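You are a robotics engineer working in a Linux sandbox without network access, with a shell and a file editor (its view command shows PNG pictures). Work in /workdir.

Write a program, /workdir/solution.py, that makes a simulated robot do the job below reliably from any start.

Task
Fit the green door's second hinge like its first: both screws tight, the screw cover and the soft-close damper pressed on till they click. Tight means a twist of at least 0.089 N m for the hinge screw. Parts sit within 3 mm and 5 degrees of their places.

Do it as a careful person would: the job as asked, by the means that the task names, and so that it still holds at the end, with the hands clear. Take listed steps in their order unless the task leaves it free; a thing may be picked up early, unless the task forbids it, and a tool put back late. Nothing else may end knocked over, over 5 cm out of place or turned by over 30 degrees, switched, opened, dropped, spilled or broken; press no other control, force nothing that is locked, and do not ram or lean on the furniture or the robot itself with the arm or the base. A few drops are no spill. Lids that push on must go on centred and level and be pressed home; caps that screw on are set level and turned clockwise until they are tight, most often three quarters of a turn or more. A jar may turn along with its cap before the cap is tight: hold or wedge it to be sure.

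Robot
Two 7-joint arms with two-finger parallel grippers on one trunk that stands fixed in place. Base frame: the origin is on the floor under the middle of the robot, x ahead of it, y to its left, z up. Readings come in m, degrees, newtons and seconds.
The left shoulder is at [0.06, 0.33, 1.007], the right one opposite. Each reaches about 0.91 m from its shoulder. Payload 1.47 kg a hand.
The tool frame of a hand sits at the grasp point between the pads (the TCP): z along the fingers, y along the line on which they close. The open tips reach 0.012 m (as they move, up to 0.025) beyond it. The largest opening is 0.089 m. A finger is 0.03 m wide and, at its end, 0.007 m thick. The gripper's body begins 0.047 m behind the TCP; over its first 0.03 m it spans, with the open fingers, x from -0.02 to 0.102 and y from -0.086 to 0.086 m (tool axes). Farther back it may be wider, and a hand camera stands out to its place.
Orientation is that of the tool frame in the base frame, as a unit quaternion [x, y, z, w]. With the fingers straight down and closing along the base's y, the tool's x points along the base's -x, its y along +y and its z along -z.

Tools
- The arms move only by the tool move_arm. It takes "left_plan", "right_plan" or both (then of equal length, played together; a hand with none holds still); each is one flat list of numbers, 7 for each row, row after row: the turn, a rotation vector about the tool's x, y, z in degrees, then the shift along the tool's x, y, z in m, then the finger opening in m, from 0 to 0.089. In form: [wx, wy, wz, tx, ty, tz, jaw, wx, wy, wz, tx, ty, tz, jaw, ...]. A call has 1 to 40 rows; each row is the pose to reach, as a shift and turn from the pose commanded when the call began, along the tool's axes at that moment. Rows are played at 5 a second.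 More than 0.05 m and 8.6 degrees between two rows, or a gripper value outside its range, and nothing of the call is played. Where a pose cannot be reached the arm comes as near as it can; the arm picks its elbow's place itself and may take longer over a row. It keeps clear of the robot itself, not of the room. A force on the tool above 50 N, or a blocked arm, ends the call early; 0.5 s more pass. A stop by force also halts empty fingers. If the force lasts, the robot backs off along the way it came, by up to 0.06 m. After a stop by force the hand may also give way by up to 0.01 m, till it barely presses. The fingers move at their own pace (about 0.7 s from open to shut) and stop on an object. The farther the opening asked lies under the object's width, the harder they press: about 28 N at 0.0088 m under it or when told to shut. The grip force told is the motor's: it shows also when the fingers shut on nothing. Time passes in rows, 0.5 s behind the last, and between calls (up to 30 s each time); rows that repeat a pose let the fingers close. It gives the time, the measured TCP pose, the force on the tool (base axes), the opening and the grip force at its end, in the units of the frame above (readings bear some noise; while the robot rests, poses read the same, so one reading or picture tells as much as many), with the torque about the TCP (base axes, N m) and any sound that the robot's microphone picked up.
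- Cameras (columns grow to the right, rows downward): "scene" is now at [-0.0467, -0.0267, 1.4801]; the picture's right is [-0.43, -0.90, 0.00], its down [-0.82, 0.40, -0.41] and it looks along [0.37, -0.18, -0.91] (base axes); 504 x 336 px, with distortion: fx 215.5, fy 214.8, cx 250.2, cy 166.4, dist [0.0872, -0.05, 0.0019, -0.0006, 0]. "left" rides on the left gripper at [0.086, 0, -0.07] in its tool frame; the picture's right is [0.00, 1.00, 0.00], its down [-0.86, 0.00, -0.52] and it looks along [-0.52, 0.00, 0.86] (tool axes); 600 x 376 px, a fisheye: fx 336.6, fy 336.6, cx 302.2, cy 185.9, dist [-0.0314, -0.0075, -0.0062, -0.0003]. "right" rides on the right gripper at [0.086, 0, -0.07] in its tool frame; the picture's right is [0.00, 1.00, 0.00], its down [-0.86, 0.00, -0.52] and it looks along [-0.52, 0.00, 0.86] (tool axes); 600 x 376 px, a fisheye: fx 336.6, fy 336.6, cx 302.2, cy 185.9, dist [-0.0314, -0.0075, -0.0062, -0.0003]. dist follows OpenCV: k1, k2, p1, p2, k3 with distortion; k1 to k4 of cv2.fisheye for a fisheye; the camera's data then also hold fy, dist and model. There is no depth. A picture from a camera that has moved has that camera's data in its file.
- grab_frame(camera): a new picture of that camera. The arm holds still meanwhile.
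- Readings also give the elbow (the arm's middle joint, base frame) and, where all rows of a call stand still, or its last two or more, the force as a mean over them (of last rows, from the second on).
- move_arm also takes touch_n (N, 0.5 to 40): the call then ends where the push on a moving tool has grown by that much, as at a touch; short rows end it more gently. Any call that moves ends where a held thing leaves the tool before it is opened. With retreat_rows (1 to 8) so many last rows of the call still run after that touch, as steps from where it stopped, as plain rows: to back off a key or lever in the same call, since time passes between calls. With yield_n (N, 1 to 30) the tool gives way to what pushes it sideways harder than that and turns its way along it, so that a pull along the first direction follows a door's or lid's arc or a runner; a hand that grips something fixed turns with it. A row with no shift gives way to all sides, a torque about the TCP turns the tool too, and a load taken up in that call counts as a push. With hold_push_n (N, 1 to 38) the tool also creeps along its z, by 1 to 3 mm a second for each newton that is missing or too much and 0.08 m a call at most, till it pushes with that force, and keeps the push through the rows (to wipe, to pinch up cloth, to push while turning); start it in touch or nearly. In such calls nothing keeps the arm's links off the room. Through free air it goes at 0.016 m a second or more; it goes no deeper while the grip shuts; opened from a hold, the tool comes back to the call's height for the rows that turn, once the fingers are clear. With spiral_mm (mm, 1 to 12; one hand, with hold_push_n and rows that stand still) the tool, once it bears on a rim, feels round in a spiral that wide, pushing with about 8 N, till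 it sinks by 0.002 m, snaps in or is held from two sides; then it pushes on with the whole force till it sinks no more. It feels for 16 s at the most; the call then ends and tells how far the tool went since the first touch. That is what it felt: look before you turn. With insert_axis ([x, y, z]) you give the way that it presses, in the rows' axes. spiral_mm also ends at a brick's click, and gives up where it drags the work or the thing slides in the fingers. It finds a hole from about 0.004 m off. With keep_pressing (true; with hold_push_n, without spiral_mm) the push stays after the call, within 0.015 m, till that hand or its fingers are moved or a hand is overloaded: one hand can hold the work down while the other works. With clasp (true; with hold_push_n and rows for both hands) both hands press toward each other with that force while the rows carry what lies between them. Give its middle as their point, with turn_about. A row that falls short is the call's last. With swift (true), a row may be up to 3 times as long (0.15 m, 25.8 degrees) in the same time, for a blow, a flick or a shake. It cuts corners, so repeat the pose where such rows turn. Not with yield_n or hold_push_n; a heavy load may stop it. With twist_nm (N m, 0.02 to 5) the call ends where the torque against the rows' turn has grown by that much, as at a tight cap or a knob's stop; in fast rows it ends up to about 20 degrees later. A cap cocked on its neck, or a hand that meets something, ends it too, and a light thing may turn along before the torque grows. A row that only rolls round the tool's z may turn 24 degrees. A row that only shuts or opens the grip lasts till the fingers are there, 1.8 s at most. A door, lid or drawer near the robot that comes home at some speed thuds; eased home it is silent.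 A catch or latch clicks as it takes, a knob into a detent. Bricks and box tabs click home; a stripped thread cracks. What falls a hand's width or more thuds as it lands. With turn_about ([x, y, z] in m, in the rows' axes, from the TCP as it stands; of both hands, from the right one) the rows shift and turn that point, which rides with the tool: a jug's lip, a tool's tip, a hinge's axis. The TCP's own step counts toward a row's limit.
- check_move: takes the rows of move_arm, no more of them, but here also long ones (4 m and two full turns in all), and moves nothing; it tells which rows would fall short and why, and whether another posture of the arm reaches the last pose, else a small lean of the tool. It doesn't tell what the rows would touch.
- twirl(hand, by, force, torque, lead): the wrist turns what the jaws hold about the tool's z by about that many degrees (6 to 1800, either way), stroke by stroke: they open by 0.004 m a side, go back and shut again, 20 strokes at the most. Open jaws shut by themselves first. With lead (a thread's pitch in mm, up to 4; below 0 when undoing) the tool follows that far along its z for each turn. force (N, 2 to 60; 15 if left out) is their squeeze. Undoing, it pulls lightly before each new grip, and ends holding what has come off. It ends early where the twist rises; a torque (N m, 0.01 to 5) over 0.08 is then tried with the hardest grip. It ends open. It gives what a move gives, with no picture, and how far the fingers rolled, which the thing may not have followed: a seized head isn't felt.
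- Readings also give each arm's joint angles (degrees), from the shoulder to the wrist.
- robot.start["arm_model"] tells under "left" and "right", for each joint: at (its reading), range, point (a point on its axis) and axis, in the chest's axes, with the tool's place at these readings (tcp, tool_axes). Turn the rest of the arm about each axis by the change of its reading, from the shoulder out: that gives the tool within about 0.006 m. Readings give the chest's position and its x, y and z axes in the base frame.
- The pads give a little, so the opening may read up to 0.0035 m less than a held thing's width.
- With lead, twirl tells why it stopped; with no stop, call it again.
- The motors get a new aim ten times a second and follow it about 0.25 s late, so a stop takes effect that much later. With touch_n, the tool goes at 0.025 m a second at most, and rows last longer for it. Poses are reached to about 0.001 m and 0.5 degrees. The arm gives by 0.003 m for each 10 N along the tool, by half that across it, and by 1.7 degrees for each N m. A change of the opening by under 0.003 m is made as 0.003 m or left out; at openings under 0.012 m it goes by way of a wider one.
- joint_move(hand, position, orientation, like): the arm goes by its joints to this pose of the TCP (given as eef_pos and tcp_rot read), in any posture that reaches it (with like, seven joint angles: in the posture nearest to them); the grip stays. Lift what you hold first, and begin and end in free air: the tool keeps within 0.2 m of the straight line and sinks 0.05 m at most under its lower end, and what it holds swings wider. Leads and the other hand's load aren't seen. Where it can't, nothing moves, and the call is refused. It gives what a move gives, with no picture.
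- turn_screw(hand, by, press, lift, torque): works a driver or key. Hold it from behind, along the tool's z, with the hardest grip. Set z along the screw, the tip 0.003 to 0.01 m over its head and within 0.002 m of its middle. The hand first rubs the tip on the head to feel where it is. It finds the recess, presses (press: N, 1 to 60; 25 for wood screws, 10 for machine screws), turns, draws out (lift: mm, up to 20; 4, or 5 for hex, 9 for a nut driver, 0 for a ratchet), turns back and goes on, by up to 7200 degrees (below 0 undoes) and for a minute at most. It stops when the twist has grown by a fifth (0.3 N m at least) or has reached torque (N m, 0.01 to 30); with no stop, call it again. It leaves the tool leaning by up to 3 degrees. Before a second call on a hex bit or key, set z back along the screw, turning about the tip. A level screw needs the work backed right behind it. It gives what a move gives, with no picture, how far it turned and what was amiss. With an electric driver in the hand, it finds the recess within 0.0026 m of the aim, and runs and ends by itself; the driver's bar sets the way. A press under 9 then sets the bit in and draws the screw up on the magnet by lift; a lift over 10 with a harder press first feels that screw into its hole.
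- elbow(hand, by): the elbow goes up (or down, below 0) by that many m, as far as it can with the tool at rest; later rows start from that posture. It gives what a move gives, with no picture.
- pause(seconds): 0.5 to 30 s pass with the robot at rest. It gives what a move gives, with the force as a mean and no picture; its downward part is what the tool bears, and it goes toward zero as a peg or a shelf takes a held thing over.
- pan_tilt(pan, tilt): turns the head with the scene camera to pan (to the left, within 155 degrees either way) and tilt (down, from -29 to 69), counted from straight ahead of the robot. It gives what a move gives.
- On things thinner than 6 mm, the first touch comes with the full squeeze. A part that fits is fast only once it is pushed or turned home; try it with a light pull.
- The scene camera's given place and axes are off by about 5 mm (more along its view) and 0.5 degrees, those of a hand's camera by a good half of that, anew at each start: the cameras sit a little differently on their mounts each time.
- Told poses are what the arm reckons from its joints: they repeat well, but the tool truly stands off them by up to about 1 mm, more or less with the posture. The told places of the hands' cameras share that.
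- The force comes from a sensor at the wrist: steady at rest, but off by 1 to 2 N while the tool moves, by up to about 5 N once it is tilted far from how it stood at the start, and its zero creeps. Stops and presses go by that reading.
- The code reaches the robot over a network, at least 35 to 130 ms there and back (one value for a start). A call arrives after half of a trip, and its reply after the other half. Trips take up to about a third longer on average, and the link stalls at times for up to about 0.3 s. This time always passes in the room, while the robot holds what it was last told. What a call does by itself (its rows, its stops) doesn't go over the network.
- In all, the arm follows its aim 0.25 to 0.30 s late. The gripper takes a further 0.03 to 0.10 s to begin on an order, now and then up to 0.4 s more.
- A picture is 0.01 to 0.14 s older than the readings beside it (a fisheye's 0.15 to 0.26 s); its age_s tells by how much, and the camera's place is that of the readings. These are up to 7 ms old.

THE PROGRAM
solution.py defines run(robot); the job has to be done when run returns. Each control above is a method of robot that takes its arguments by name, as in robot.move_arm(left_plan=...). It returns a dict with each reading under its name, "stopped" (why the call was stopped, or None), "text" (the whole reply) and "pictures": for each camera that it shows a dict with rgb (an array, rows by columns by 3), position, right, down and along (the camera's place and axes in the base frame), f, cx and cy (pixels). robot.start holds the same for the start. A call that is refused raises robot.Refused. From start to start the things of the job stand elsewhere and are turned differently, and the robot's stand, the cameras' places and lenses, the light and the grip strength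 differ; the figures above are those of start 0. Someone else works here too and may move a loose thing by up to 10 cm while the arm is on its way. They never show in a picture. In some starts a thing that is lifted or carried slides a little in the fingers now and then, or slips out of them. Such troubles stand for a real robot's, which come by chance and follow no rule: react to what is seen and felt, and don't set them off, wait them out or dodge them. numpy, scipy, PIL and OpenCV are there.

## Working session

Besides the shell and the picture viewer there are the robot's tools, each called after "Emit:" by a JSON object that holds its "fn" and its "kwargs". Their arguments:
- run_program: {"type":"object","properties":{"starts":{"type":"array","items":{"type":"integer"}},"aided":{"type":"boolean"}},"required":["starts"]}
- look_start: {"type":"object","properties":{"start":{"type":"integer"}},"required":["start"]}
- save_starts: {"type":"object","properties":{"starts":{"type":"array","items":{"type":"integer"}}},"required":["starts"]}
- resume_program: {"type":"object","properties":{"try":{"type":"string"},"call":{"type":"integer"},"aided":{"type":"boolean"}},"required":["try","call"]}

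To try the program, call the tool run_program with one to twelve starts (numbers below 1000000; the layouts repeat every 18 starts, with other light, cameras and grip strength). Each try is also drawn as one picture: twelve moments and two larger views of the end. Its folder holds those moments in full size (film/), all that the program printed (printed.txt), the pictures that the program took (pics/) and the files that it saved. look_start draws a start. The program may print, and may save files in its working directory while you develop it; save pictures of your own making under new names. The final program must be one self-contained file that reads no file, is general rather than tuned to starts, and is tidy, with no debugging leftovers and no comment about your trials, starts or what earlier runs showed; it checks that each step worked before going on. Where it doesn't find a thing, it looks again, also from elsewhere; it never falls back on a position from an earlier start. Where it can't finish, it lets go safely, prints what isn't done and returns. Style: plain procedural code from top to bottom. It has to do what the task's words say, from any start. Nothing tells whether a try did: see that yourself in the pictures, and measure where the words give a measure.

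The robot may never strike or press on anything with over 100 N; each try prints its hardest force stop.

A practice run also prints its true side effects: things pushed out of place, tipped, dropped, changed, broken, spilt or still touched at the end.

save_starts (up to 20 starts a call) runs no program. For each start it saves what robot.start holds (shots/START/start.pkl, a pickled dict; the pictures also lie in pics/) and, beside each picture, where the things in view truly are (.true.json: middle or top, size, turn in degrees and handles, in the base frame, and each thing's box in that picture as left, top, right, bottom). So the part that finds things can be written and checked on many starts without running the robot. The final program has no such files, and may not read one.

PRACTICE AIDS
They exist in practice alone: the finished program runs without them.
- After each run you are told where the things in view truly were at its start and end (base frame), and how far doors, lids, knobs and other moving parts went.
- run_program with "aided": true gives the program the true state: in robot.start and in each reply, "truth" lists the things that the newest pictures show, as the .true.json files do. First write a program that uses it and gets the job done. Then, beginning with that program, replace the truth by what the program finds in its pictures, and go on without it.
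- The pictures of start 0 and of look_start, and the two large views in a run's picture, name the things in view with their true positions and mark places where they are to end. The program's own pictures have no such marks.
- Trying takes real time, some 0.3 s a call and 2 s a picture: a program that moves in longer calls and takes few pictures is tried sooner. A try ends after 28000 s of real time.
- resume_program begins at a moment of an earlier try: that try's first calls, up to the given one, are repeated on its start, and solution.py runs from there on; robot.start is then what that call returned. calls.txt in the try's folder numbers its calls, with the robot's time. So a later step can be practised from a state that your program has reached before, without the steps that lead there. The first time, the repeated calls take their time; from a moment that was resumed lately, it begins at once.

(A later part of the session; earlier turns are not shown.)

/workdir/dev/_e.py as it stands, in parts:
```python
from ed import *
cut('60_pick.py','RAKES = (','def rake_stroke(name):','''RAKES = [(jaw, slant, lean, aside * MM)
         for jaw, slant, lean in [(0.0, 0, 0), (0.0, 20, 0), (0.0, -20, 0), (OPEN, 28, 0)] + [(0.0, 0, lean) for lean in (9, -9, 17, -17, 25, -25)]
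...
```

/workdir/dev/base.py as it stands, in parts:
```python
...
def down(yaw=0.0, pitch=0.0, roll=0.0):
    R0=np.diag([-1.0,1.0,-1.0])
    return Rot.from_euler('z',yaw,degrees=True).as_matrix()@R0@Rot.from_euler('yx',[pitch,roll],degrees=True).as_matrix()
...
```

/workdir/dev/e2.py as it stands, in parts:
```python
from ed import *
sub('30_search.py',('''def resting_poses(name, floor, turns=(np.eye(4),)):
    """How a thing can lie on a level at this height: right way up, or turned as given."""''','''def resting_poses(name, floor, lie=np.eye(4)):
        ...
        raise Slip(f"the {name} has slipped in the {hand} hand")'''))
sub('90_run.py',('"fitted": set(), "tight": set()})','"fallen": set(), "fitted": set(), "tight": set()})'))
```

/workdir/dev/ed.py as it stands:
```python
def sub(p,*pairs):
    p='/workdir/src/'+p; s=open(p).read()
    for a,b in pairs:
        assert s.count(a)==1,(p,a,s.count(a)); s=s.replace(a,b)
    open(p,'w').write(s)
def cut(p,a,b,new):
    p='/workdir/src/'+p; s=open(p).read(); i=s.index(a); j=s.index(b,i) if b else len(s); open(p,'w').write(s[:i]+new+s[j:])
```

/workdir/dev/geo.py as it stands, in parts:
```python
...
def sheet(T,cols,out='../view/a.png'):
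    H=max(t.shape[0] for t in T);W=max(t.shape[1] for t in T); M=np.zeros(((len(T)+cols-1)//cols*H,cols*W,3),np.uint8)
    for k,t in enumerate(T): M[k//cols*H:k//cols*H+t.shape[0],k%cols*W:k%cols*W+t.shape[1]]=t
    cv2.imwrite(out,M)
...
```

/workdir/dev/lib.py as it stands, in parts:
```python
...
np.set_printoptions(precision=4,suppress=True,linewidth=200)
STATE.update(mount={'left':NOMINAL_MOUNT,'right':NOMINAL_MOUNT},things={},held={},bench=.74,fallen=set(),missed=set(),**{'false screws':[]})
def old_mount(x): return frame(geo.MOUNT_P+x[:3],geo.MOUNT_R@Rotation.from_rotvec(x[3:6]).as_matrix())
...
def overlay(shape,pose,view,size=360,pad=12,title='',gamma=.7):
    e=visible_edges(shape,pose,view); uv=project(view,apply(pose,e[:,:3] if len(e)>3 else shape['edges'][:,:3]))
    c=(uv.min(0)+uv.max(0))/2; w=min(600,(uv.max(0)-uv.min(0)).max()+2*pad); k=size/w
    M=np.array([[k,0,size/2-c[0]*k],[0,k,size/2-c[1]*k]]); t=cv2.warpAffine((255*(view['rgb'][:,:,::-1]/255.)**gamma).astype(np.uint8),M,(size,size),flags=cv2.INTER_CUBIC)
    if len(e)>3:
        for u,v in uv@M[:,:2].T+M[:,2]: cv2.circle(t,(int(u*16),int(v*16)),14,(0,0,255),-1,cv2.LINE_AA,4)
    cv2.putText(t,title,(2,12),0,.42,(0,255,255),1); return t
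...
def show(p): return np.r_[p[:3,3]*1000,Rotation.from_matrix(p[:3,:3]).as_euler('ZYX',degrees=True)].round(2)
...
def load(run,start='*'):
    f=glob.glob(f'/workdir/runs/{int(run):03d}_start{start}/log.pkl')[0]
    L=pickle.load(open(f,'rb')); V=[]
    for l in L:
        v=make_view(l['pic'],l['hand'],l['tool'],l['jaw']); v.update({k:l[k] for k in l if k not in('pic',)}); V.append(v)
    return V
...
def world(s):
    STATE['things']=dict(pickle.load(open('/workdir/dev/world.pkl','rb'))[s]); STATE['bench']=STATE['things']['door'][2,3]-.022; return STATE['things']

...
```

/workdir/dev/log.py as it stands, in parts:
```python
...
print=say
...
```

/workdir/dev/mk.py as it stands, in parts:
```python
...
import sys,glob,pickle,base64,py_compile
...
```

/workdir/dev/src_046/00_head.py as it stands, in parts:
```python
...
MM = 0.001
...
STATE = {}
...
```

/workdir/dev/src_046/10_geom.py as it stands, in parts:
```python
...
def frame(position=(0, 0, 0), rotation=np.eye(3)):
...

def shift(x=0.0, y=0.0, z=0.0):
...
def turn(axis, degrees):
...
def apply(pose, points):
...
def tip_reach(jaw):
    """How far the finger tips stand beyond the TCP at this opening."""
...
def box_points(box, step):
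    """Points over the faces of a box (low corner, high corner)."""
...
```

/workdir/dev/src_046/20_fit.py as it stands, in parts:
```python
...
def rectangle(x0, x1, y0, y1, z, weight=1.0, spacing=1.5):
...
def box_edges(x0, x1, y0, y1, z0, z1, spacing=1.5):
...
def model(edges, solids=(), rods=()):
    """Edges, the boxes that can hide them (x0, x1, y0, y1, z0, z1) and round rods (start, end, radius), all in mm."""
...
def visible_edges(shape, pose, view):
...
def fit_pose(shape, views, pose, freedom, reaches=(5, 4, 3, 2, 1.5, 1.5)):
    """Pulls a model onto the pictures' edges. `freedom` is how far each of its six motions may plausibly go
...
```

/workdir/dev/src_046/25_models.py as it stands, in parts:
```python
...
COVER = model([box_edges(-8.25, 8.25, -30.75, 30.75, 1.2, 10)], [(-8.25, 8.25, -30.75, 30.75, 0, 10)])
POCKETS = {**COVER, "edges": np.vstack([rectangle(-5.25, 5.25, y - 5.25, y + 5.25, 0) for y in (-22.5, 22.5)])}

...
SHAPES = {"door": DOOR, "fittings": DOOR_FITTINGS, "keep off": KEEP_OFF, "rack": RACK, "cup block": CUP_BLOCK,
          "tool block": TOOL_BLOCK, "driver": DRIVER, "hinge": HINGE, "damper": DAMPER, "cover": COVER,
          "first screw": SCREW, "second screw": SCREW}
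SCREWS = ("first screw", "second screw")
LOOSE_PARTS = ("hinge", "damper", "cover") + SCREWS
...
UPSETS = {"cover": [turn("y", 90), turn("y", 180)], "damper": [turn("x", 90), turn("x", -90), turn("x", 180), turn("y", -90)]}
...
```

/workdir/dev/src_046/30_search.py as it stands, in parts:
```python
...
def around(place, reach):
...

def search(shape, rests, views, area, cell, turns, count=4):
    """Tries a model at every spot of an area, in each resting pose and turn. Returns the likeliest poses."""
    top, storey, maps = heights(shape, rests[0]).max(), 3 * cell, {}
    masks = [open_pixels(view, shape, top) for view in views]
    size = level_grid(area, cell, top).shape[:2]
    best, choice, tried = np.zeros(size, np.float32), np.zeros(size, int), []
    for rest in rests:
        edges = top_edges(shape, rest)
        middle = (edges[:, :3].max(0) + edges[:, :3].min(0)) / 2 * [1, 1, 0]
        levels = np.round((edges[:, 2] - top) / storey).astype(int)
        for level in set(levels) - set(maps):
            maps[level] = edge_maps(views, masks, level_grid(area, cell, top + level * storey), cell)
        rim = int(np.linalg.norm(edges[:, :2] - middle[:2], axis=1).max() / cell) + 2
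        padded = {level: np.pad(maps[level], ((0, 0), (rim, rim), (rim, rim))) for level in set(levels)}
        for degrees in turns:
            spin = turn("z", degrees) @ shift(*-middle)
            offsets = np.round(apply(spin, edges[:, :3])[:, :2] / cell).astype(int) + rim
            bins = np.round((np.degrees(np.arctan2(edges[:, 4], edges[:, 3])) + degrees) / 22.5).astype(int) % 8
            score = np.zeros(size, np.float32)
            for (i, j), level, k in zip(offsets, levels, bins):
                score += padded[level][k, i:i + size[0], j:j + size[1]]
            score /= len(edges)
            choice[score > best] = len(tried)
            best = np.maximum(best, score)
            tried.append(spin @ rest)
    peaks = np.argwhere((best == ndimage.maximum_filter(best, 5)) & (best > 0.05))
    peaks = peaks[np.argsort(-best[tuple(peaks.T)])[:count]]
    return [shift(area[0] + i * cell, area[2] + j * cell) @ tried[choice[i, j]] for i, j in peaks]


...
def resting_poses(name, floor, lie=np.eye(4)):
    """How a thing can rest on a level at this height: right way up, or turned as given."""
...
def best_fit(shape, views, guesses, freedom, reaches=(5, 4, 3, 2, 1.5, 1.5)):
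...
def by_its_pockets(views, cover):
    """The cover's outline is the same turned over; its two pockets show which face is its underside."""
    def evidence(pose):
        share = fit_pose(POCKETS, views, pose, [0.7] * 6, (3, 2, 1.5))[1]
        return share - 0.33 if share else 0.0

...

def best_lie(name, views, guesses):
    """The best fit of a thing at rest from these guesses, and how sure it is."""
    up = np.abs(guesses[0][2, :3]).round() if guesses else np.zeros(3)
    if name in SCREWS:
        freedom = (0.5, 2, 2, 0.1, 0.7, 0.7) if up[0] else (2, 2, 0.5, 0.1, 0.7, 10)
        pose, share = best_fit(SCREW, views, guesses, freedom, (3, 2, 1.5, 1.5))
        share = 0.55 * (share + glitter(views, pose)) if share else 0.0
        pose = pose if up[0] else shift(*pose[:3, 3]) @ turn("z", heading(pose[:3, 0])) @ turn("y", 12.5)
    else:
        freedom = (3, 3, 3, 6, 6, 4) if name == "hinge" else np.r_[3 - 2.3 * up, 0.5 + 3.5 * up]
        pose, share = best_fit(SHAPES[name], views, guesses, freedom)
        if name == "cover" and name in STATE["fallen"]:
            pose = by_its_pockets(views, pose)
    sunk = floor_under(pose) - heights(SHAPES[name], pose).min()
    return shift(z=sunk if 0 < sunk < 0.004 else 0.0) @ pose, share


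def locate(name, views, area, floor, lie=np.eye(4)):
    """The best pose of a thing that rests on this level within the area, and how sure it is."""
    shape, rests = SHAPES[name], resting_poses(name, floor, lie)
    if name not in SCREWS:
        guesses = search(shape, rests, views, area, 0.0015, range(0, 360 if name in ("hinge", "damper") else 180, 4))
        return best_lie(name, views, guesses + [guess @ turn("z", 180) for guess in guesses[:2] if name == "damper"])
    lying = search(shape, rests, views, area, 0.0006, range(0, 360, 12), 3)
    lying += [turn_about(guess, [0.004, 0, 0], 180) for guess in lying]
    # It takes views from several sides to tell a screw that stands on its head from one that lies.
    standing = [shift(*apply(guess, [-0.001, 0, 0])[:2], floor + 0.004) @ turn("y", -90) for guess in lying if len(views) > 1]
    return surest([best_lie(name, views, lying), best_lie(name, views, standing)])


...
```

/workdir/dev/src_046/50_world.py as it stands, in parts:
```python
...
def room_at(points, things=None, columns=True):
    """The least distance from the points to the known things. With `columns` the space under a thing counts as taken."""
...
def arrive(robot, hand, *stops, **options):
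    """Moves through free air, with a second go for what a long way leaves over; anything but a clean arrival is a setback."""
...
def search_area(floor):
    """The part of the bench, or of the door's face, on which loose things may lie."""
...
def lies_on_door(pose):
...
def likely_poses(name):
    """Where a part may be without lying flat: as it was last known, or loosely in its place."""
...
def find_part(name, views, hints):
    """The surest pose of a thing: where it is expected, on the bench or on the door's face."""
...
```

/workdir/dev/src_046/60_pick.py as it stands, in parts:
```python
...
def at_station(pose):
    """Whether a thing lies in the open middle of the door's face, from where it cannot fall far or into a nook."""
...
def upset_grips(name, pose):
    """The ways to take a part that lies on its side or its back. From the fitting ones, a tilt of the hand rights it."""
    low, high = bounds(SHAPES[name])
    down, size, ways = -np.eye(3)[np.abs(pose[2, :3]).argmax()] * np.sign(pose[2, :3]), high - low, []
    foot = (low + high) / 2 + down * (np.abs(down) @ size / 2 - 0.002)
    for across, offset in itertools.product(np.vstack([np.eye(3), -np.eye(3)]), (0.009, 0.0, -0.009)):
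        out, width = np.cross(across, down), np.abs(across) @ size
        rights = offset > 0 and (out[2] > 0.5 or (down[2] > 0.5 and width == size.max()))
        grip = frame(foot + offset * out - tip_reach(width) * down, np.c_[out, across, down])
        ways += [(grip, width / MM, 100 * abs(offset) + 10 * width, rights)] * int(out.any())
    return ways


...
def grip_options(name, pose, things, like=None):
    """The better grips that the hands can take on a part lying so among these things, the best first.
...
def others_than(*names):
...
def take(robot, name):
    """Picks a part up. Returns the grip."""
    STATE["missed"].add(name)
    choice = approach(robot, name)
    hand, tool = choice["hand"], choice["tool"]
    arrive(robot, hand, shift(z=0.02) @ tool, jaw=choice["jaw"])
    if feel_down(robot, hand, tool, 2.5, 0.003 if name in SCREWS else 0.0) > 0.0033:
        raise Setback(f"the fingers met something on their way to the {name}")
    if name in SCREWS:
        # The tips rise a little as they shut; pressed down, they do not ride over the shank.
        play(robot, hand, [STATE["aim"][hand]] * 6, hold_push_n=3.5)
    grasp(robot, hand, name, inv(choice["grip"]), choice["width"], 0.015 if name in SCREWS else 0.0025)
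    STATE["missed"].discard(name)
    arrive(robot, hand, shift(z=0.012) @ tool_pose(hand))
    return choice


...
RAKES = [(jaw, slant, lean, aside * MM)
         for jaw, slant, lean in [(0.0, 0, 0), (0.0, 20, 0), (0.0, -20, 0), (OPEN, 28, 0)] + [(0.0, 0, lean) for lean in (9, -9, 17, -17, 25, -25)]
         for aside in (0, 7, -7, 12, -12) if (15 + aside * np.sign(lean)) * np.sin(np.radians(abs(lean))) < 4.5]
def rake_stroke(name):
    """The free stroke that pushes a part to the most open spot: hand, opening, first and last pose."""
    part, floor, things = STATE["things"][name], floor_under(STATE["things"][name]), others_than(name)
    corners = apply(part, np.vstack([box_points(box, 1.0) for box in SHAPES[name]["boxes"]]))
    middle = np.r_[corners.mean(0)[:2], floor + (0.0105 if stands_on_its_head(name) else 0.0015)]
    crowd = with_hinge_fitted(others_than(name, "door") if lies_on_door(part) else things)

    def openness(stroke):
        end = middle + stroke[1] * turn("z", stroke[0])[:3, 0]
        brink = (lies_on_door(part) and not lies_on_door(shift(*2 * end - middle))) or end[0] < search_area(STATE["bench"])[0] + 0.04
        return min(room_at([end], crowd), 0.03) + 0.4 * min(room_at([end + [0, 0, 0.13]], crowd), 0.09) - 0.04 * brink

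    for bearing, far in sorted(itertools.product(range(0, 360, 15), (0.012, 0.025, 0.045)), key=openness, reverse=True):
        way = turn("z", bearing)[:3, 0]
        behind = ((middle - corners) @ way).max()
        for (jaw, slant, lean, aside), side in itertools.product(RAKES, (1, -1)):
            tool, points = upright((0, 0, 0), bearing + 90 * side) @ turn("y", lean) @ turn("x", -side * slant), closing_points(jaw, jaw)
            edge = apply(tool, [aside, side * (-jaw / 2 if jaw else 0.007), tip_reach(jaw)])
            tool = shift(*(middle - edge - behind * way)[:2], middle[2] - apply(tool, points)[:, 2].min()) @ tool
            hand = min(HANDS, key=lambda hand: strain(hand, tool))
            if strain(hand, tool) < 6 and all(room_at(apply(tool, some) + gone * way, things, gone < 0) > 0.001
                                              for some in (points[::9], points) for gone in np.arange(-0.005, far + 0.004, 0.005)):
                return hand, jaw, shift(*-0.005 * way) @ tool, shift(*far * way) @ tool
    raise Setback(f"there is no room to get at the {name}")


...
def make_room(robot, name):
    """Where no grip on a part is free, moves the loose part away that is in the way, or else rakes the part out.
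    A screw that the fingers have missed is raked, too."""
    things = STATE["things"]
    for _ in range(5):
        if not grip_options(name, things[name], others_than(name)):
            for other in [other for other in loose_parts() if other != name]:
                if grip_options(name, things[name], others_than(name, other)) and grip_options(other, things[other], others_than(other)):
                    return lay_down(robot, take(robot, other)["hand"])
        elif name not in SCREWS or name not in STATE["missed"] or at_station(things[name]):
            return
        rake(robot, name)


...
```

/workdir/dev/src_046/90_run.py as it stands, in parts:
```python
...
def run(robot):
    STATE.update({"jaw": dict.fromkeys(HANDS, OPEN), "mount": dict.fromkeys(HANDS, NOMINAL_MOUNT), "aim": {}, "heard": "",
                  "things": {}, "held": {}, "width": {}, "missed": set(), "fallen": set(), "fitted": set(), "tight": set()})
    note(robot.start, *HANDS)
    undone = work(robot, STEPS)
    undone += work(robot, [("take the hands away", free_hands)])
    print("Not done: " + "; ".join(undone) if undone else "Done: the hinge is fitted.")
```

```bash
cd /workdir && cat > dev/b4.py <<'E'
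from lib import *
import sys
cases=[(43,5),(44,2),(46,41),(46,35)]
PLAIN=model([box_edges(-8.25, 8.25, -30.75, 30.75, 0.3, 10),rectangle(-8.25, 8.25, -30.75, 30.75,0.3,.5)], [(-8.25, 8.25, -30.75, 30.75, 0, 10)])
INSET=model([box_edges(-8.25, 8.25, -30.75, 30.75, 1.2, 10)], [(-8.25, 8.25, -30.75, 30.75, 1.2, 10), (-5, 5, -27, 27, 0, 1.2)])
SHAPES['cover']=globals()[sys.argv[1]]
for run,s in cases:
    V=load(run,s); n=0
    for i in range(3,len(V)):
        W=V[i-3:i+1]
        if not all(abs(v['tool'][2,3]-.92)<.01 for v in W) or [v['hand'] for v in W]!=['right','right','left','left']: continue
        T=[t for v in W for t in v['truth'] or [] if 'cover' in t['name'] and t['centre'][0]<.6 and not (abs(t['centre'][2]-.769)<.002 and abs(t['centre'][0]-.424)<.004)]
        if not T or i<16: continue
        t=T[-1]; n+=1
        if run==46 and n%3!=1: continue
        STATE.update(W[-1]['state']); STATE['things']=others_than('cover'); STATE['fallen']=set()
        floor=STATE['bench'] if t['foot_top_z'][0]<.75 else STATE['things']['door'][2,3]
        out=[]
        for lie in [np.eye(4)]+UPSETS['cover']:
            p2,sh=locate('cover',W,around(t['centre'],.04),floor,lie)
            pk=[fit_pose(POCKETS,W,q,[.7]*6,(3,2,1.5))[1] for q in (p2,p2@shift(z=.01)@turn('y',180))]
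            out.append('%.2f pk %.2f %.2f d%4.1f'%(sh,*pk,1000*np.linalg.norm(apply(p2,[0,0,.005])-t['centre'])))
        print(run,s,W[-1]['call'],'tilt',t.get('tilt'),' | '.join(out),flush=True)
E
cd dev && (python3 b4.py PLAIN > /tmp/p1 & python3 b4.py INSET > /tmp/p2; wait); cat /tmp/p1; echo; cat /tmp/p2
```

```text
43 5 102 tilt 0 0.69 pk 0.00 0.02 d 0.6 | 0.30 pk 0.35 0.00 d 9.8 | 0.69 pk 0.02 0.00 d 0.7
43 5 323 tilt 0 0.74 pk 0.00 0.02 d 0.8 | 0.30 pk 0.41 0.00 d 9.7 | 0.74 pk 0.04 0.00 d 0.7
43 5 355 tilt 90 0.39 pk 0.00 0.18 d 5.5 | 0.73 pk 0.19 0.00 d 0.5 | 0.33 pk 0.17 0.00 d 5.9
43 5 442 tilt 90 0.38 pk 0.00 0.18 d 5.4 | 0.72 pk 0.21 0.00 d 0.8 | 0.27 pk 0.17 0.00 d 8.3
43 5 529 tilt 90 0.38 pk 0.00 0.19 d 5.2 | 0.72 pk 0.19 0.00 d 0.7 | 0.26 pk 0.18 0.00 d 8.4
43 5 616 tilt 90 0.41 pk 0.00 0.18 d 4.4 | 0.76 pk 0.22 0.00 d 1.2 | 0.33 pk 0.21 0.00 d 5.6
44 2 134 tilt 0 0.67 pk 0.00 0.05 d 1.8 | 0.25 pk 0.25 0.08 d11.5 | 0.67 pk 0.05 0.00 d 1.8
44 2 266 tilt 90 0.26 pk 0.00 0.20 d 6.9 | 0.54 pk 0.54 0.39 d 2.7 | 0.29 pk 0.08 0.00 d13.2
44 2 318 tilt 180 0.59 pk 0.00 0.88 d 1.5 | 0.28 pk 0.27 0.23 d13.0 | 0.59 pk 0.88 0.00 d 1.5
44 2 370 tilt 90 0.26 pk 0.00 0.14 d 6.6 | 0.62 pk 0.33 0.45 d 1.9 | 0.27 pk 0.12 0.00 d 6.7
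44 2 422 tilt 180 0.57 pk 0.00 0.83 d 1.6 | 0.31 pk 0.24 0.31 d13.8 | 0.56 pk 0.82 0.00 d 1.7
46 41 82 tilt 0 0.71 pk 0.00 0.03 d 0.2 | 0.37 pk 0.41 0.00 d10.4 | 0.71 pk 0.03 0.00 d 0.2
46 41 366 tilt 90 0.46 pk 0.00 0.32 d 4.3 | 0.65 pk 0.42 0.00 d 0.4 | 0.39 pk 0.29 0.00 d27.2
46 41 438 tilt 90 0.46 pk 0.00 0.27 d 4.1 | 0.64 pk 0.42 0.00 d 0.9 | 0.37 pk 0.22 0.00 d28.5
46 41 505 tilt 90 0.49 pk 0.00 0.29 d 4.0 | 0.66 pk 0.39 0.00 d 1.0 | 0.27 pk 0.28 0.00 d 3.1
46 41 577 tilt 90 0.49 pk 0.00 0.30 d 4.9 | 0.66 pk 0.40 0.00 d 0.5 | 0.44 pk 0.18 0.00 d28.0
46 41 676 tilt 90 0.44 pk 0.00 0.25 d 4.2 | 0.67 pk 0.31 0.00 d 0.6 | 0.29 pk 0.37 0.00 d 8.3
46 41 756 tilt 90 0.47 pk 0.00 0.23 d 4.0 | 0.68 pk 0.34 0.00 d 1.0 | 0.30 pk 0.10 0.00 d23.5
46 41 838 tilt 90 0.48 pk 0.00 0.20 d 4.5 | 0.70 pk 0.33 0.00 d 0.3 | 0.41 pk 0.21 0.00 d13.8
46 35 66 tilt 0 0.70 pk 0.00 0.01 d 1.4 | 0.46 pk 0.38 0.00 d30.3 | 0.71 pk 0.01 0.00 d 1.4
46 35 272 tilt 0 0.59 pk 0.00 0.11 d33.2 | 0.33 pk 0.35 0.00 d 4.0 | 0.59 pk 0.02 0.00 d 1.1

43 5 102 tilt 0 0.68 pk 0.00 0.02 d 0.5 | 0.18 pk 0.25 0.14 d12.4 | 0.64 pk 0.03 0.00 d 0.8
43 5 323 tilt 0 0.73 pk 0.00 0.02 d 0.8 | 0.20 pk 0.26 0.13 d12.9 | 0.72 pk 0.06 0.00 d 1.0
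43 5 355 tilt 90 0.34 pk 0.00 0.15 d 6.1 | 0.68 pk 0.20 0.00 d 1.0 | 0.47 pk 0.16 0.00 d 4.9
43 5 442 tilt 90 0.32 pk 0.00 0.18 d 4.8 | 0.67 pk 0.21 0.00 d 1.2 | 0.46 pk 0.18 0.00 d 4.6
43 5 529 tilt 90 0.33 pk 0.00 0.15 d 6.4 | 0.67 pk 0.19 0.00 d 1.3 | 0.29 pk 0.21 0.00 d 5.7
43 5 616 tilt 90 0.34 pk 0.00 0.18 d 4.5 | 0.69 pk 0.23 0.00 d 1.5 | 0.50 pk 0.17 0.00 d 4.1
44 2 134 tilt 0 0.64 pk 0.00 0.05 d 1.7 | 0.30 pk 0.17 0.18 d18.8 | 0.66 pk 0.05 0.00 d 1.8
44 2 266 tilt 90 0.24 pk 0.00 0.08 d13.0 | 0.50 pk 0.54 0.37 d 2.6 | 0.28 pk 0.21 0.00 d 7.0
44 2 318 tilt 180 0.59 pk 0.00 0.88 d 1.6 | 0.22 pk 0.26 0.11 d16.7 | 0.64 pk 0.88 0.00 d 1.7
44 2 370 tilt 90 0.23 pk 0.00 0.12 d 6.4 | 0.58 pk 0.34 0.48 d 2.1 | 0.31 pk 0.13 0.00 d 6.6
44 2 422 tilt 180 0.57 pk 0.00 0.82 d 1.7 | 0.27 pk 0.29 0.39 d 9.5 | 0.65 pk 0.83 0.00 d 1.8
46 41 82 tilt 0 0.72 pk 0.00 0.02 d 0.2 | 0.27 pk 0.33 0.00 d11.8 | 0.65 pk 0.06 0.00 d 0.3
46 41 366 tilt 90 0.40 pk 0.00 0.20 d28.7 | 0.64 pk 0.43 0.00 d 1.3 | 0.56 pk 0.33 0.00 d 4.1
46 41 438 tilt 90 0.47 pk 0.00 0.10 d28.0 | 0.64 pk 0.43 0.00 d 1.4 | 0.56 pk 0.29 0.00 d 3.9
46 41 505 tilt 90 0.44 pk 0.00 0.30 d 3.8 | 0.66 pk 0.41 0.00 d 1.4 | 0.67 pk 0.00 0.00 d33.1
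46 41 577 tilt 90 0.51 pk 0.00 0.19 d27.8 | 0.66 pk 0.40 0.00 d 0.6 | 0.59 pk 0.31 0.00 d 4.5
46 41 676 tilt 90 0.33 pk 0.00 0.14 d25.8 | 0.65 pk 0.36 0.00 d 1.3 | 0.53 pk 0.24 0.00 d 4.3
46 41 756 tilt 90 0.34 pk 0.00 0.40 d 6.8 | 0.67 pk 0.37 0.00 d 1.3 | 0.57 pk 0.23 0.00 d 4.0
46 41 838 tilt 90 0.39 pk 0.00 0.34 d 8.3 | 0.68 pk 0.38 0.00 d 1.1 | 0.59 pk 0.20 0.00 d 4.6
46 35 66 tilt 0 0.71 pk 0.00 0.01 d 1.4 | 0.37 pk 0.09 0.00 d17.3 | 0.72 pk 0.06 0.00 d 1.7
46 35 272 tilt 0 0.60 pk 0.00 0.02 d 1.2 | 0.33 pk 0.09 0.00 d17.7 | 0.58 pk 0.10 0.00 d 1.3
```

```bash
cd /workdir && cat > dev/b5.py <<'E'
from lib import *
PLAIN={**COVER,'edges':np.vstack([box_edges(-8.25, 8.25, -30.75, 30.75, 0.3, 10),rectangle(-8.25, 8.25, -30.75, 30.75,0.3,.5)])}
ims=[]
for run,s,call,lie,sh in ((46,35,272,0,PLAIN),(46,41,505,2,COVER)):
    SHAPES['cover']=sh
    V=load(run,s); i=[v['call'] for v in V].index(call); W=V[i-3:i+1]
    t=[t for v in W for t in v['truth'] or [] if 'cover' in t['name']][-1]
    STATE.update(W[-1]['state']); STATE['things']=others_than('cover'); STATE['fallen']=set()
    p,q=locate('cover',W,around(t['centre'],.04),STATE['bench'],([np.eye(4)]+UPSETS['cover'])[lie])
    print(q,show(p),t,room_at(apply(p,box_points(sh['boxes'][0],.005)),columns=False),[len(visible_edges(sh,p,v)) for v in W])
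    ims+=[overlay(sh,p,v,300,pad=30) for v in W]
sheet(ims,4)
E
cd dev && python3 b5.py
```

```text
0.5937266987961757 [396.22 145.21 738.96   0.71  -0.11  -0.02] {'name': 'hinge screw cover', 'centre': [0.366, 0.159, 0.745], 'size': [0.062, 0.017, 0.01], 'yaw': -83.0, 'tilt': 0, 'foot_top_z': [0.74, 0.75]} -0.009927831633401586 [19, 97, 60, 135]
0.671385062925528 [396.54  84.36 749.98 178.81  -0.   180.  ] {'name': 'hinge screw cover', 'centre': [0.364, 0.079, 0.748], 'size': [0.062, 0.017, 0.01], 'yaw': 114.0, 'tilt': 90, 'foot_top_z': [0.74, 0.757]} -0.010063487219163482 [88, 72, 94, 61]
```

View /workdir/view/a.png

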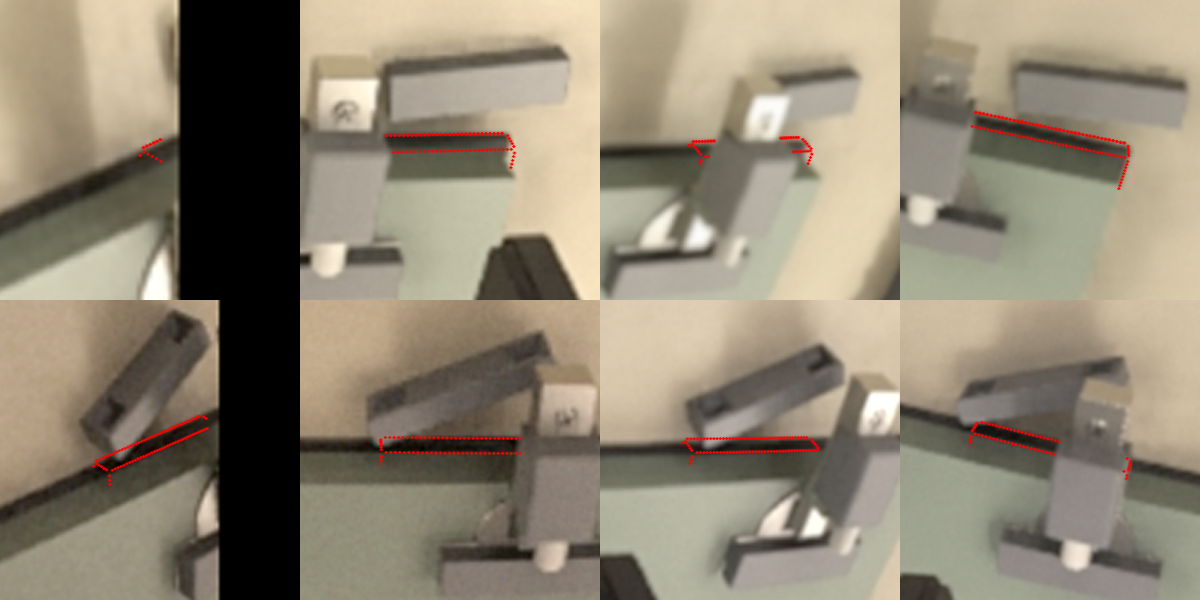

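```bash
cd /workdir/dev && cat > e1.py <<'E'
from ed import *
sub('25_models.py',('''POCKETS = {''','''# After a fall either face may be up, so the edges of both count alike.
FALLEN_COVER = {**COVER, "edges": np.vstack([box_edges(-8.25, 8.25, -30.75, 30.75, 0.3, 10), rectangle(-8.25, 8.25, -30.75, 30.75, 0.3, 0.5)])}
POCKETS = {'''))
sub('30_search.py',
('return share - 0.33 if share else 0.0','return share - 0.27 if share else 0.0'),
('''        pose, share = best_fit(SHAPES[name], views, guesses, freedom)
        if name == "cover" and name in STATE["fallen"]:
            pose = by_its_pockets(views, pose)
''','''        pose, share = best_fit(shape_of(name), views, guesses, freedom)
        if shape_of(name) is FALLEN_COVER:
            pose = by_its_pockets(views, pose)
'''),
('''def best_lie(name, views, guesses):''','''def shape_of(name):
    return FALLEN_COVER if name == "cover" and name in STATE["fallen"] else SHAPES[name]


def has_room(name, pose):
    """Whether a thing could lie so without reaching into one that stands fast."""
    return room_at(apply(pose, box_points(SHAPES[name]["boxes"][0], 0.008)), others_than(name, *LOOSE_PARTS), columns=False) > -0.004


def best_lie(name, views, guesses):'''),
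('shape, rests = SHAPES[name], resting_poses(name, floor, lie)','shape, rests = shape_of(name), resting_poses(name, floor, lie)'),
('''range(0, 360 if name in ("hinge", "damper") else 180, 4))
''','''range(0, 360 if name in ("hinge", "damper") else 180, 4), 10)
        guesses = [guess for guess in guesses if has_room(name, guess)][:4]
'''),
('def search(shape, rests, views, area, cell, turns, count=4):','def search(shape, rests, views, area, cell, turns, count):'))
sub('60_pick.py',
('''    for across, offset in itertools.product(np.vstack([np.eye(3), -np.eye(3)]), (0.009, 0.0, -0.009)):
        out, width = np.cross(across, down), np.abs(across) @ size
        rights = offset > 0 and (out[2] > 0.5 or (down[2] > 0.5 and width == size.max()))
        grip = frame(foot + offset * out - tip_reach(width) * down, np.c_[out, across, down])
        ways += [(grip, width / MM, 100 * abs(offset) + 10 * width, rights)] * int(out.any())
    return ways
''','''    for across, offset, roll in itertools.product(np.vstack([np.eye(3), -np.eye(3)]), np.arange(-4, 5) * 0.009, (0, 7, -7)):
        out, width = np.cross(across, down), np.abs(across) @ size
        if out.any() and abs(offset) < np.abs(out) @ size / 2 + 0.006 and (roll == 0 or width < 0.025):
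            rights = 0 < offset < 0.01 and (out[2] > 0.5 or (down[2] > 0.5 and width == size.max()))
            grip = frame(foot + offset * out, np.c_[out, across, down]) @ turn("x", roll) @ shift(z=-tip_reach(width) - abs(roll) * 0.0002)
            ways.append((grip, width / MM, 100 * abs(offset) + 10 * width + abs(roll) / 3, rights))
    return ways
'''),
('''    corners = apply(part, np.vstack([box_points(box, 1.0) for box in SHAPES[name]["boxes"]]))
    middle = np.r_[corners.mean(0)[:2], floor''','''    skin = apply(part, np.vstack([box_points(box, 0.003) for box in SHAPES[name]["boxes"]]))
    middle = np.r_[(skin.min(0) + skin.max(0))[:2] / 2, floor'''),
('''        behind = ((middle - corners) @ way).max()
        for (jaw, slant, lean, aside), side in itertools.product(RAKES, (1, -1)):
''','''        for (jaw, slant, lean, aside), side in itertools.product(RAKES, (1, -1)):
'''),
('''            tool = shift(*(middle - edge - behind * way)''','''            behind = ((middle - skin)[np.abs((skin - middle) @ tool[:3, 0] + aside) < 0.017] @ way).max()
            tool = shift(*(middle - edge - behind * way)'''),
('''    STATE["missed"].add(name)
''','''    STATE["misses"][name] += 1
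'''),
('''    STATE["missed"].discard(name)
    arrive(robot, hand, shift(z=0.012)''','''    STATE["misses"][name] = 0
    arrive(robot, hand, shift(z=0.012)'''),
('''    STATE["missed"].discard(name)
    find_parts''','''    STATE["misses"][name] = 0
    find_parts'''),
('''    A screw that the fingers have missed is raked, too."""''','''    A part that the fingers keep missing is raked, too."""'''),
('''        elif name not in SCREWS or name not in STATE["missed"] or at_station(things[name]):''','''        elif STATE["misses"][name] < (1 if name in SCREWS and not at_station(things[name]) else 3):'''))
sub('90_run.py',('''"missed": set(), ''','''"misses": dict.fromkeys(LOOSE_PARTS, 0),
                  '''))
E
python3 e1.py; sed -i 's/missed=set()/misses=dict.fromkeys(LOOSE_PARTS,0)/' lib.py; cat log.py | grep -n "missed\|RESUME" ; cat a7.py
```

```text
4:LOG=[]; STATES={}; RESUME=None; AFTER=None; LAST=None
49:        if RESUME:
50:            robot.n,st=pickle.loads(base64.b64decode(RESUME)); STATE.update({'heard':'','fallen':set(),'missed':set(),'fitted':set(),'tight':set()}); STATE.update(st); had='aim' in STATE; STATE.setdefault('aim',{}); note(robot.start,*(() if had else HANDS))
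from lib import *
import time
from multiprocessing import Pool
name=sys.argv[1]; L=[int(x) for x in sys.argv[2].split(',')]; x0,x1,y0,y1,st=map(float,sys.argv[3].split(',')); hinge=len(sys.argv)>4
def job(a):
    s,x,y=a; world(s); T=STATE['things']; STATE['fitted']=set()
    for k in LOOSE_PARTS: T.pop(k,None)
    if hinge: T['hinge']=T['door']
    rng=np.random.default_rng(abs(int(x*1e4+y*1e7))); D=T['door']; p=apply(D,[x,y,0]); on=-.02<x<.178 and -.066<y<.226
    pose=shift(*p[:2])@turn('z',rng.uniform(0,360))@resting_poses(name,D[2,3] if on else STATE['bench'])[0]
    pts=apply(pose,np.vstack([box_points(b,.005) for b in SHAPES[name]['boxes']]))
    r=room_at(pts,{k:v for k,v in T.items() if k!='door' or not on},False)
    if r<0 or (not on and -.025<x<.19 and -.07<y<.23): return ' '
    o=grip_options(name,pose,T)
    if o: return '.' if o[0]['cost']<16 else ':' if o[0]['cost']<20 else ';'
    T[name]=pose
    try: h,j,a,b=rake_stroke(name); return 'R' if apart(a,b)>.04 else 'r'
    except Setback: return 'X' if r>.012 else 'x'
xs=np.arange(x1,x0,-st)*MM; ys=np.arange(y1,y0,-st)*MM
with Pool(2) as P:
  for s in L:
    R=P.map(job,[(s,x,y) for x in xs for y in ys],2); R=np.array(R).reshape(len(xs),-1)
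    T=world(s); print(s,{c:int((R==c).sum()) for c in '.:;rRxX'},show(inv(T['door'])@T['tool block'])[:4])
    for x,row in zip(xs,R): print('%4.0f'%(x*1000),' '.join(row),flush=True)
```

```bash
cd /workdir/dev && cat > e1.py <<'E'
from ed import *
sub('60_pick.py',('abs(offset) < np.abs(out) @ size / 2 + 0.006 and','abs(offset) < max(0.01, np.abs(out) @ size / 2 - 0.003) and'))
E
python3 e1.py; sed -i "s/'missed':set()/'misses':dict.fromkeys(LOOSE_PARTS,0)/" log.py; cat > b6.py <<'E'
from lib import *
import time
V=load(46,41)
for call in (308,366,676,838):
    i=[v['call'] for v in V].index(call); W=V[i-3:i+1]
    STATE.update(W[-1]['state']); STATE['things']=others_than('cover'); STATE['fallen']={'cover'}; STATE['fitted']={'hinge'}
    t=time.time(); p,s=find_part('cover',W,likely_poses('cover')); print(time.time()-t,p[:3,2].round(2))
    STATE['things']['cover']=p; t=time.time()
    o=grip_options('cover',p,others_than('cover')); print(time.time()-t,[(x['hand'],round(x['cost'],1),show(x['tool']),x['jaw']) for x in o[:2]])
    t=time.time()
    try: h,j,a,b=rake_stroke('cover'); print(h,j,show(a),show(b),time.time()-t)
    except Setback as e: print(e)
E
python3 b6.py
```

```text
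found cover 0.17 0.2 0.19 0.48 0.66 0.29 0.23 0.25 0.31 [359.02  76.97 748.22   4.91  89.65 -18.58]
2.167275905609131 [0.92 0.4  0.01]
0.09402966499328613 []
right 0.0 [333.57  78.08 768.71  60.    -9.   180.  ] [348.3   69.58 768.71  60.    -9.   180.  ] 1.5589869022369385
found cover 0.18 0.19 0.17 0.45 0.65 0.31 0.25 0.24 0.28 [359.1   76.8  748.21   3.9   89.74 -19.48]
2.258654832839966 [0.92 0.4  0.  ]
0.09916090965270996 []
right 0.0 [333.67  77.89 768.71  60.    -9.   180.  ] [348.39  69.39 768.71  60.    -9.   180.  ] 1.6639490127563477
found cover 0.19 0.2 0.18 0.44 0.67 0.33 0.24 0.25 0.28 [353.75 117.41 748.19  30.2   89.76 -10.17]
2.231121778488159 [0.76 0.65 0.  ]
0.06429219245910645 [('left', np.float64(14.0), array([ 340.  ,  141.18,  767.14,  -49.63,   -0.04, -179.76]), np.float64(0.024)), ('right', np.float64(14.2), array([340.  , 141.18, 767.14, 130.37,   0.04, 179.76]), np.float64(0.024))]
left 0.0 [372.49 140.98 768.71 -75.    -9.   180.  ] [324.19 128.04 768.71 -75.    -9.   180.  ] 0.49091410636901855
found cover 0.17 0.19 0.17 0.48 0.7 0.39 0.21 0.24 0.29 [358.87 120.91 748.2   20.64  89.75 -17.08]
2.0888869762420654 [0.79 0.61 0.  ]
0.06852173805236816 [('left', np.float64(13.9), array([ 346.24,  145.3 ,  767.14,  -52.29,   -0.07, -179.76]), np.float64(0.024)), ('left', np.float64(14.2), array([ 346.24,  145.3 ,  767.14,  -52.29,   -0.07, -179.76]), np.float64(0.017))]
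left 0.0 [ 374.29  135.96  767.4   -90.      0.   -160.  ] [ 324.29  135.96  767.4   -90.      0.   -160.  ] 0.49176597595214844
```

```bash
cd /workdir/dev && cat > e1.py <<'E'
from ed import *
cut('60_pick.py','    def openness(stroke):','        for (jaw, slant, lean, aside), side in','''    def merit(stroke):
        step = shift(*stroke[1] * turn("z", stroke[0])[:3, 0])
        end = apply(step, middle)
        brink = (lies_on_door(part) and not lies_on_door(step @ step @ part)) or end[0] < search_area(STATE["bench"])[0] + 0.04
        jams = room_at(apply(step, skin), crowd, columns=False) < -0.004
        frees = not jams and bool(grip_options(name, step @ part, things))
        return min(room_at([end], crowd), 0.03) + 0.4 * min(room_at([end + [0, 0, 0.13]], crowd), 0.09) + 0.04 * (frees - brink - jams)

    for bearing, far in sorted(itertools.product(range(0, 360, 15), (0.012, 0.025, 0.045, 0.065)), key=merit, reverse=True):
        way = turn("z", bearing)[:3, 0]
''')
E
python3 e1.py; python3 b6.py; cat > a8.py <<'E'
from lib import *
import time
from multiprocessing import Pool
name=sys.argv[1]; lie=([np.eye(4)]+UPSETS.get(name,[]))[int(sys.argv[2])]; L=[int(x) for x in sys.argv[3].split(',')]; x0,x1,y0,y1,st=map(float,sys.argv[4].split(','))
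def job(a):
    s,x,y=a; world(s); T=STATE['things']; STATE['fitted']=set()
    for k in LOOSE_PARTS: T.pop(k,None)
    T['hinge']=T['door']
    rng=np.random.default_rng(abs(int(x*1e4+y*1e7))); D=T['door']; p=apply(D,[x,y,0]); on=-.02<x<.178 and -.066<y<.226
    for _ in range(6):
        rest=resting_poses(name,D[2,3] if on else STATE['bench'],lie)[0]
        pose=shift(*p[:2])@turn('z',rng.uniform(0,360))@rest
        pts=apply(pose,np.vstack([box_points(b,.005) for b in SHAPES[name]['boxes']]))
        r=room_at(pts,{k:v for k,v in T.items() if k!='door' or not on},False)
        if r>0 and not (not on and -.025<x<.19 and -.07<y<.23): break
    else: return ' '
    o=grip_options(name,pose,T)
    if o: return '.'
    T[name]=pose
    try:
        h,j,a,b=rake_stroke(name); d=(b-a)[:3,3]; d*=1-.005/np.linalg.norm(d)
        return 'R' if grip_options(name,shift(*d)@pose,others_than(name)) else 'r'
    except Setback: return 'X'
xs=np.arange(x1,x0,-st)*MM; ys=np.arange(y1,y0,-st)*MM
with Pool(2) as P:
  for s in L:
    R=P.map(job,[(s,x,y) for x in xs for y in ys],2); R=np.array(R).reshape(len(xs),-1)
    T=world(s); print(s,{c:int((R==c).sum()) for c in '.rRX'},show(inv(T['door'])@T['tool block'])[:4])
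    for x,row in zip(xs,R): print('%4.0f'%(x*1000),' '.join(row),flush=True)
E
time python3 a8.py cover 1 5 -130,30,-120,260,15
```

```text
found cover 0.17 0.2 0.19 0.48 0.66 0.29 0.23 0.25 0.31 [359.02  76.97 748.22   4.91  89.65 -18.58]
2.25956130027771 [0.92 0.4  0.01]
0.09954380989074707 []Traceback (most recent call last):
  File "/workdir/dev/b6.py", line 11, in <module>
    try: h,j,a,b=rake_stroke('cover'); print(h,j,show(a),show(b),time.time()-t)
                 ~~~~~~~~~~~^^^^^^^^^
  File "<string>", line 1307, in rake_stroke
  File "<string>", line 1305, in merit
TypeError: numpy boolean subtract, the `-` operator, is not supported, use the bitwise_xor, the `^` operator, or the logical_xor function instead.
multiprocessing.pool.RemoteTraceback: 
"""
Traceback (most recent call last):
  File "/workdir/dev/a8.py", line 21, in job
    h,j,a,b=rake_stroke(name); d=(b-a)[:3,3]; d*=1-.005/np.linalg.norm(d)
            ~~~~~~~~~~~^^^^^^
  File "<string>", line 1307, in rake_stroke
  File "<string>", line 1305, in merit
TypeError: numpy boolean subtract, the `-` operator, is not supported, use the bitwise_xor, the `^` operator, or the logical_xor function instead.
"""

The above exception was the direct cause of the following exception:

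Traceback (most recent call last):
  File "/workdir/dev/a8.py", line 27, in <module>
    R=P.map(job,[(s,x,y) for x in xs for y in ys],2); R=np.array(R).reshape(len(xs),-1)
TypeError: numpy boolean subtract, the `-` operator, is not supported, use the bitwise_xor, the `^` operator, or the logical_xor function instead.

real	0m8.955s
user	0m17.520s
sys	0m0.048s
```

```bash
cd /workdir/dev && cat > e1.py <<'E'
from ed import *
sub('60_pick.py',('''        return min(room_at([end], crowd), 0.03) + 0.4 * min(room_at([end + [0, 0, 0.13]], crowd), 0.09) + 0.04 * (frees - brink - jams)
''','''        openness = min(room_at([end], crowd), 0.03) + 0.4 * min(room_at([end + [0, 0, 0.13]], crowd), 0.09)
        return openness + 0.04 * frees - 0.04 * (brink or jams)
'''))
E
python3 e1.py; python3 b6.py; time python3 a8.py cover 1 5 -130,30,-120,260,15
```

```text
found cover 0.17 0.2 0.19 0.48 0.66 0.29 0.23 0.25 0.31 [359.02  76.97 748.22   4.91  89.65 -18.58]
2.3340067863464355 [0.92 0.4  0.01]
0.10837173461914062 []
right 0.089 [ 352.66   73.44  776.19   15.      0.   -152.  ] [ 339.72  121.73  776.19   15.      0.   -152.  ] 7.548024654388428
found cover 0.18 0.19 0.17 0.45 0.65 0.31 0.25 0.24 0.28 [359.1   76.8  748.21   3.9   89.74 -19.48]
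2.4085559844970703 [0.92 0.4  0.  ]
0.10329985618591309 []
right 0.089 [ 352.75   73.26  776.19   15.      0.   -152.  ] [ 339.81  121.56  776.19   15.      0.   -152.  ] 8.028230667114258
found cover 0.19 0.2 0.18 0.44 0.67 0.33 0.24 0.25 0.28 [353.75 117.41 748.19  30.2   89.76 -10.17]
2.450803518295288 [0.76 0.65 0.  ]
0.06637191772460938 [('left', np.float64(14.0), array([ 340.  ,  141.18,  767.14,  -49.63,   -0.04, -179.76]), np.float64(0.024)), ('right', np.float64(14.2), array([340.  , 141.18, 767.14, 130.37,   0.04, 179.76]), np.float64(0.024))]
left 0.0 [372.49 140.98 768.71 -75.    -9.   180.  ] [304.87 122.87 768.71 -75.    -9.   180.  ] 4.9913928508758545
found cover 0.17 0.19 0.17 0.48 0.7 0.39 0.21 0.24 0.29 [358.87 120.91 748.2   20.64  89.75 -17.08]
2.361083745956421 [0.79 0.61 0.  ]
0.07593655586242676 [('left', np.float64(13.9), array([ 346.24,  145.3 ,  767.14,  -52.29,   -0.07, -179.76]), np.float64(0.024)), ('left', np.float64(14.2), array([ 346.24,  145.3 ,  767.14,  -52.29,   -0.07, -179.76]), np.float64(0.017))]
left 0.0 [ 374.29  135.96  767.4   -90.      0.   -160.  ] [ 304.29  135.96  767.4   -90.      0.   -160.  ] 3.843303680419922
5 {'.': 209, 'r': 6, 'R': 18, 'X': 0} [  86.96 -201.07   47.66   -1.14]
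  30 . R   . . . . . . . . . . . . . . .   . . .   . . .
  15 . R   . .         . . . . . . . .       . .     . .
   0 .     . .         R . . . . . .         . .   . . .
 -15 . . R . .         . . . . . . . R     . . .   . . .
 -30 . .   R r       r r r     r         r   R   . . . .
 -45 . . . . R . . . R R . . . . . . R .   . R . . . . .
 -60 . . . . . . R . . R R . . . . . . . . . . . . . . .
 -75 . . . . . . . . . . . . . . . . . . . . . . . . . .
 -90 . . . . . . . . . . . . . . . . . R . R . . . . . .
-105 . . . . . . . . . . . . . . . . . . . .   R   .   .
-120 . . . . . . . . . . . . . . . . . . .             .
real	1m20.592s
user	2m36.881s
sys	0m0.085s
```

```bash
cd /workdir && cat dev/log.py | sed -n 40,80p; cat dev/x_rec.py; python3 dev/mk.py 46 288 start=41 ex=x_rec.py
```

```text
def true_hinge(t): return shift(*t['centre'])@turn('z',t['yaw'])@turn('x',t['tilt'])@shift(0,.0267,-.0045)@turn('z',90)
_run=run
def _marked(k,title,step):
    def g(robot):
        STATE['step']=k; STATES[robot.n]=snap(); trace('== step %d %s at call %d'%(k,title,robot.n)); return step(robot)
    return title,g
def run(robot):
    robot=Logged(robot); STEPS[:]=[_marked(k,*s) for k,s in enumerate(STEPS)][:LAST]
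    try:
        if RESUME:
            robot.n,st=pickle.loads(base64.b64decode(RESUME)); STATE.update({'heard':'','fallen':set(),'misses':dict.fromkeys(LOOSE_PARTS,0),'fitted':set(),'tight':set()}); STATE.update(st); had='aim' in STATE; STATE.setdefault('aim',{}); note(robot.start,*(() if had else HANDS))
            if AFTER: AFTER(robot)
            else: work(robot,STEPS[st['step']:])
        else: _run(robot)
        STATE['step']=STATE.get('step',0)+1
    except Exception: trace(traceback.format_exc()); say(traceback.format_exc()[-200:])
    finally: STATES[robot.n]=snap(); say('== end at call',robot.n,'t',STATE['reading']['t']); dump()
def AFTER(robot):
    recover(robot); work(robot,STEPS[STATE['step']:])
/workdir/runs/046_start41/states.pkl step 8
```

Emit:
{"fn": "resume_program", "kwargs": {"try": "046_start41", "call": 288, "aided": true}}

```text
start 41: the program ran to its end; ended at 1160 s after 243 calls; force stops 0; side effects: none; picture: runs/047_start41/film.png
truly, at the start (base frame, m): loose cup hinge middle [0.303, -0.267, 0.752], turned 162.0 degrees; hinge screw middle [0.239, 0.169, 0.743], turned 148.0 degrees; hinge screw middle [0.319, -0.014, 0.743], turned -162.0 degrees; hinge screw cover middle [0.272, 0.161, 0.745], turned -168.0 degrees; soft-close damper middle [0.263, -0.032, 0.751], turned 106.0 degrees; electric cross screwdriver middle [0.501, -0.256, 0.899], turned -91.0 degrees; way bar (green end pushed in: it drives in; red: o middle [0.496, -0.256, 0.848], slid to 0.005 (shut -0.005, open 0.005); handover label middle [0.433, 0.335, 0.8], turned -90.0 degrees; label feeder middle [0.474, 0.335, 0.77], turned -90.0 degrees; tool block middle [0.502, -0.256, 0.775], turned -91.0 degrees; handover box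 right lid wing middle [0.518, 0.516, 0.741], turned to 0.0 degrees (shut 90.0, open 0.0); handover box right back ear middle [0.437, 0.507, 0.741], turned to 0.0 degrees (shut 90.0, open 0.0); handover box right inner wall middle [0.357, 0.432, 0.741], turned to -0.0 degrees (shut 90.0, open 0.0); hinge leaflet middle [0.707, -0.02, 0.873], turned -90.0 degrees; handover box right wall top middle [0.357, 0.464, 0.741], turned to -0.0 degrees (shut 90.0, open 0.0); handover box right outer wall middle [0.357, 0.497, 0.741], turned to -0.0 degrees (shut 90.0, open 0.0)
truly, at the end (base frame, m): loose cup hinge middle [0.388, -0.055, 0.767], turned -90.0 degrees; hinge screw middle [0.424, -0.033, 0.76], turned -158.0 degrees; hinge screw middle [0.424, -0.078, 0.76], turned 126.0 degrees; hinge screw cover middle [0.505, 0.04, 0.77], turned -120.0 degrees; soft-close damper middle [0.263, -0.032, 0.751], turned 106.0 degrees; handover label middle [0.433, 0.335, 0.8], turned -90.0 degrees; label feeder middle [0.474, 0.335, 0.77], turned -90.0 degrees; handover box right inner wall middle [0.357, 0.432, 0.741], turned to -0.0 degrees (shut 90.0, open 0.0); electric cross screwdriver middle [0.504, -0.254, 0.899], turned -91.0 degrees; handover box right wall top middle [0.357, 0.464, 0.741], turned to -0.0 degrees (shut 90.0, open 0.0); way bar (green end pushed in: it drives in; red: o middle [0.498, -0.255, 0.849], slid to 0.005 (shut -0.005, open 0.005); handover box right outer wall middle [0.357, 0.497, 0.741], turned to -0.0 degrees (shut 90.0, open 0.0); handover box right front ear middle [0.278, 0.508, 0.741], turned to -0.0 degrees (shut 90.0, open 0.0); electric cross screwdriver shaft middle [0.502, -0.256, 0.795], turned to -2862.7 degrees (shut 0.0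, open 360.0); handover box right back ear middle [0.437, 0.507, 0.741], turned to 0.0 degrees (shut 90.0, open 0.0); tool block middle [0.501, -0.256, 0.775], turned -91.0 degrees
truly, parts that move: way bar (green end pushed in: it drives in; red: o slides from -5 (shut) to 5 (open) mm: 5 at the start, 5 to 5 on the way, 5 at the end; handover box right lid wing turns from 90 (shut) to 0 (open) degrees: 0 at the start, 0 to 0 on the way, 0 at the end; handover box right back ear turns from 90 (shut) to 0 (open) degrees: 0 at the start, 0 to 0 on the way, 0 at the end; handover box right inner wall turns from 90 (shut) to 0 (open) degrees: -0 at the start, -0 to -0 on the way, -0 at the end; handover box right wall top turns from 90 (shut) to 0 (open) degrees: -0 at the start, -0 to -0 on the way, -0 at the end; handover box right outer wall turns from 90 (shut) to 0 (open) degrees: -0 at the start, -0 to -0 on the way, -0 at the end; handover box back wall turns from 90 (shut) to 0 (open) degrees: -0 at the start, -0 to -0 on the way, -0 at the end; handover box front wall turns from 90 (shut) to 0 (open) degrees: 0 at the start, 0 to 0 on the way, 0 at the end
press the cover on: the left hand did not get there: out of reach
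press the cover on: not to be seen: cover
press the cover on: there is no room to get at the cover
press the cover on: there is no room to get at the cover
press the cover on: there is no room to get at the cover
press the cover on: there is no room to get at the cover
press the cover on: there is no room to get at the cover
== end at call 531 t 1159.5
```

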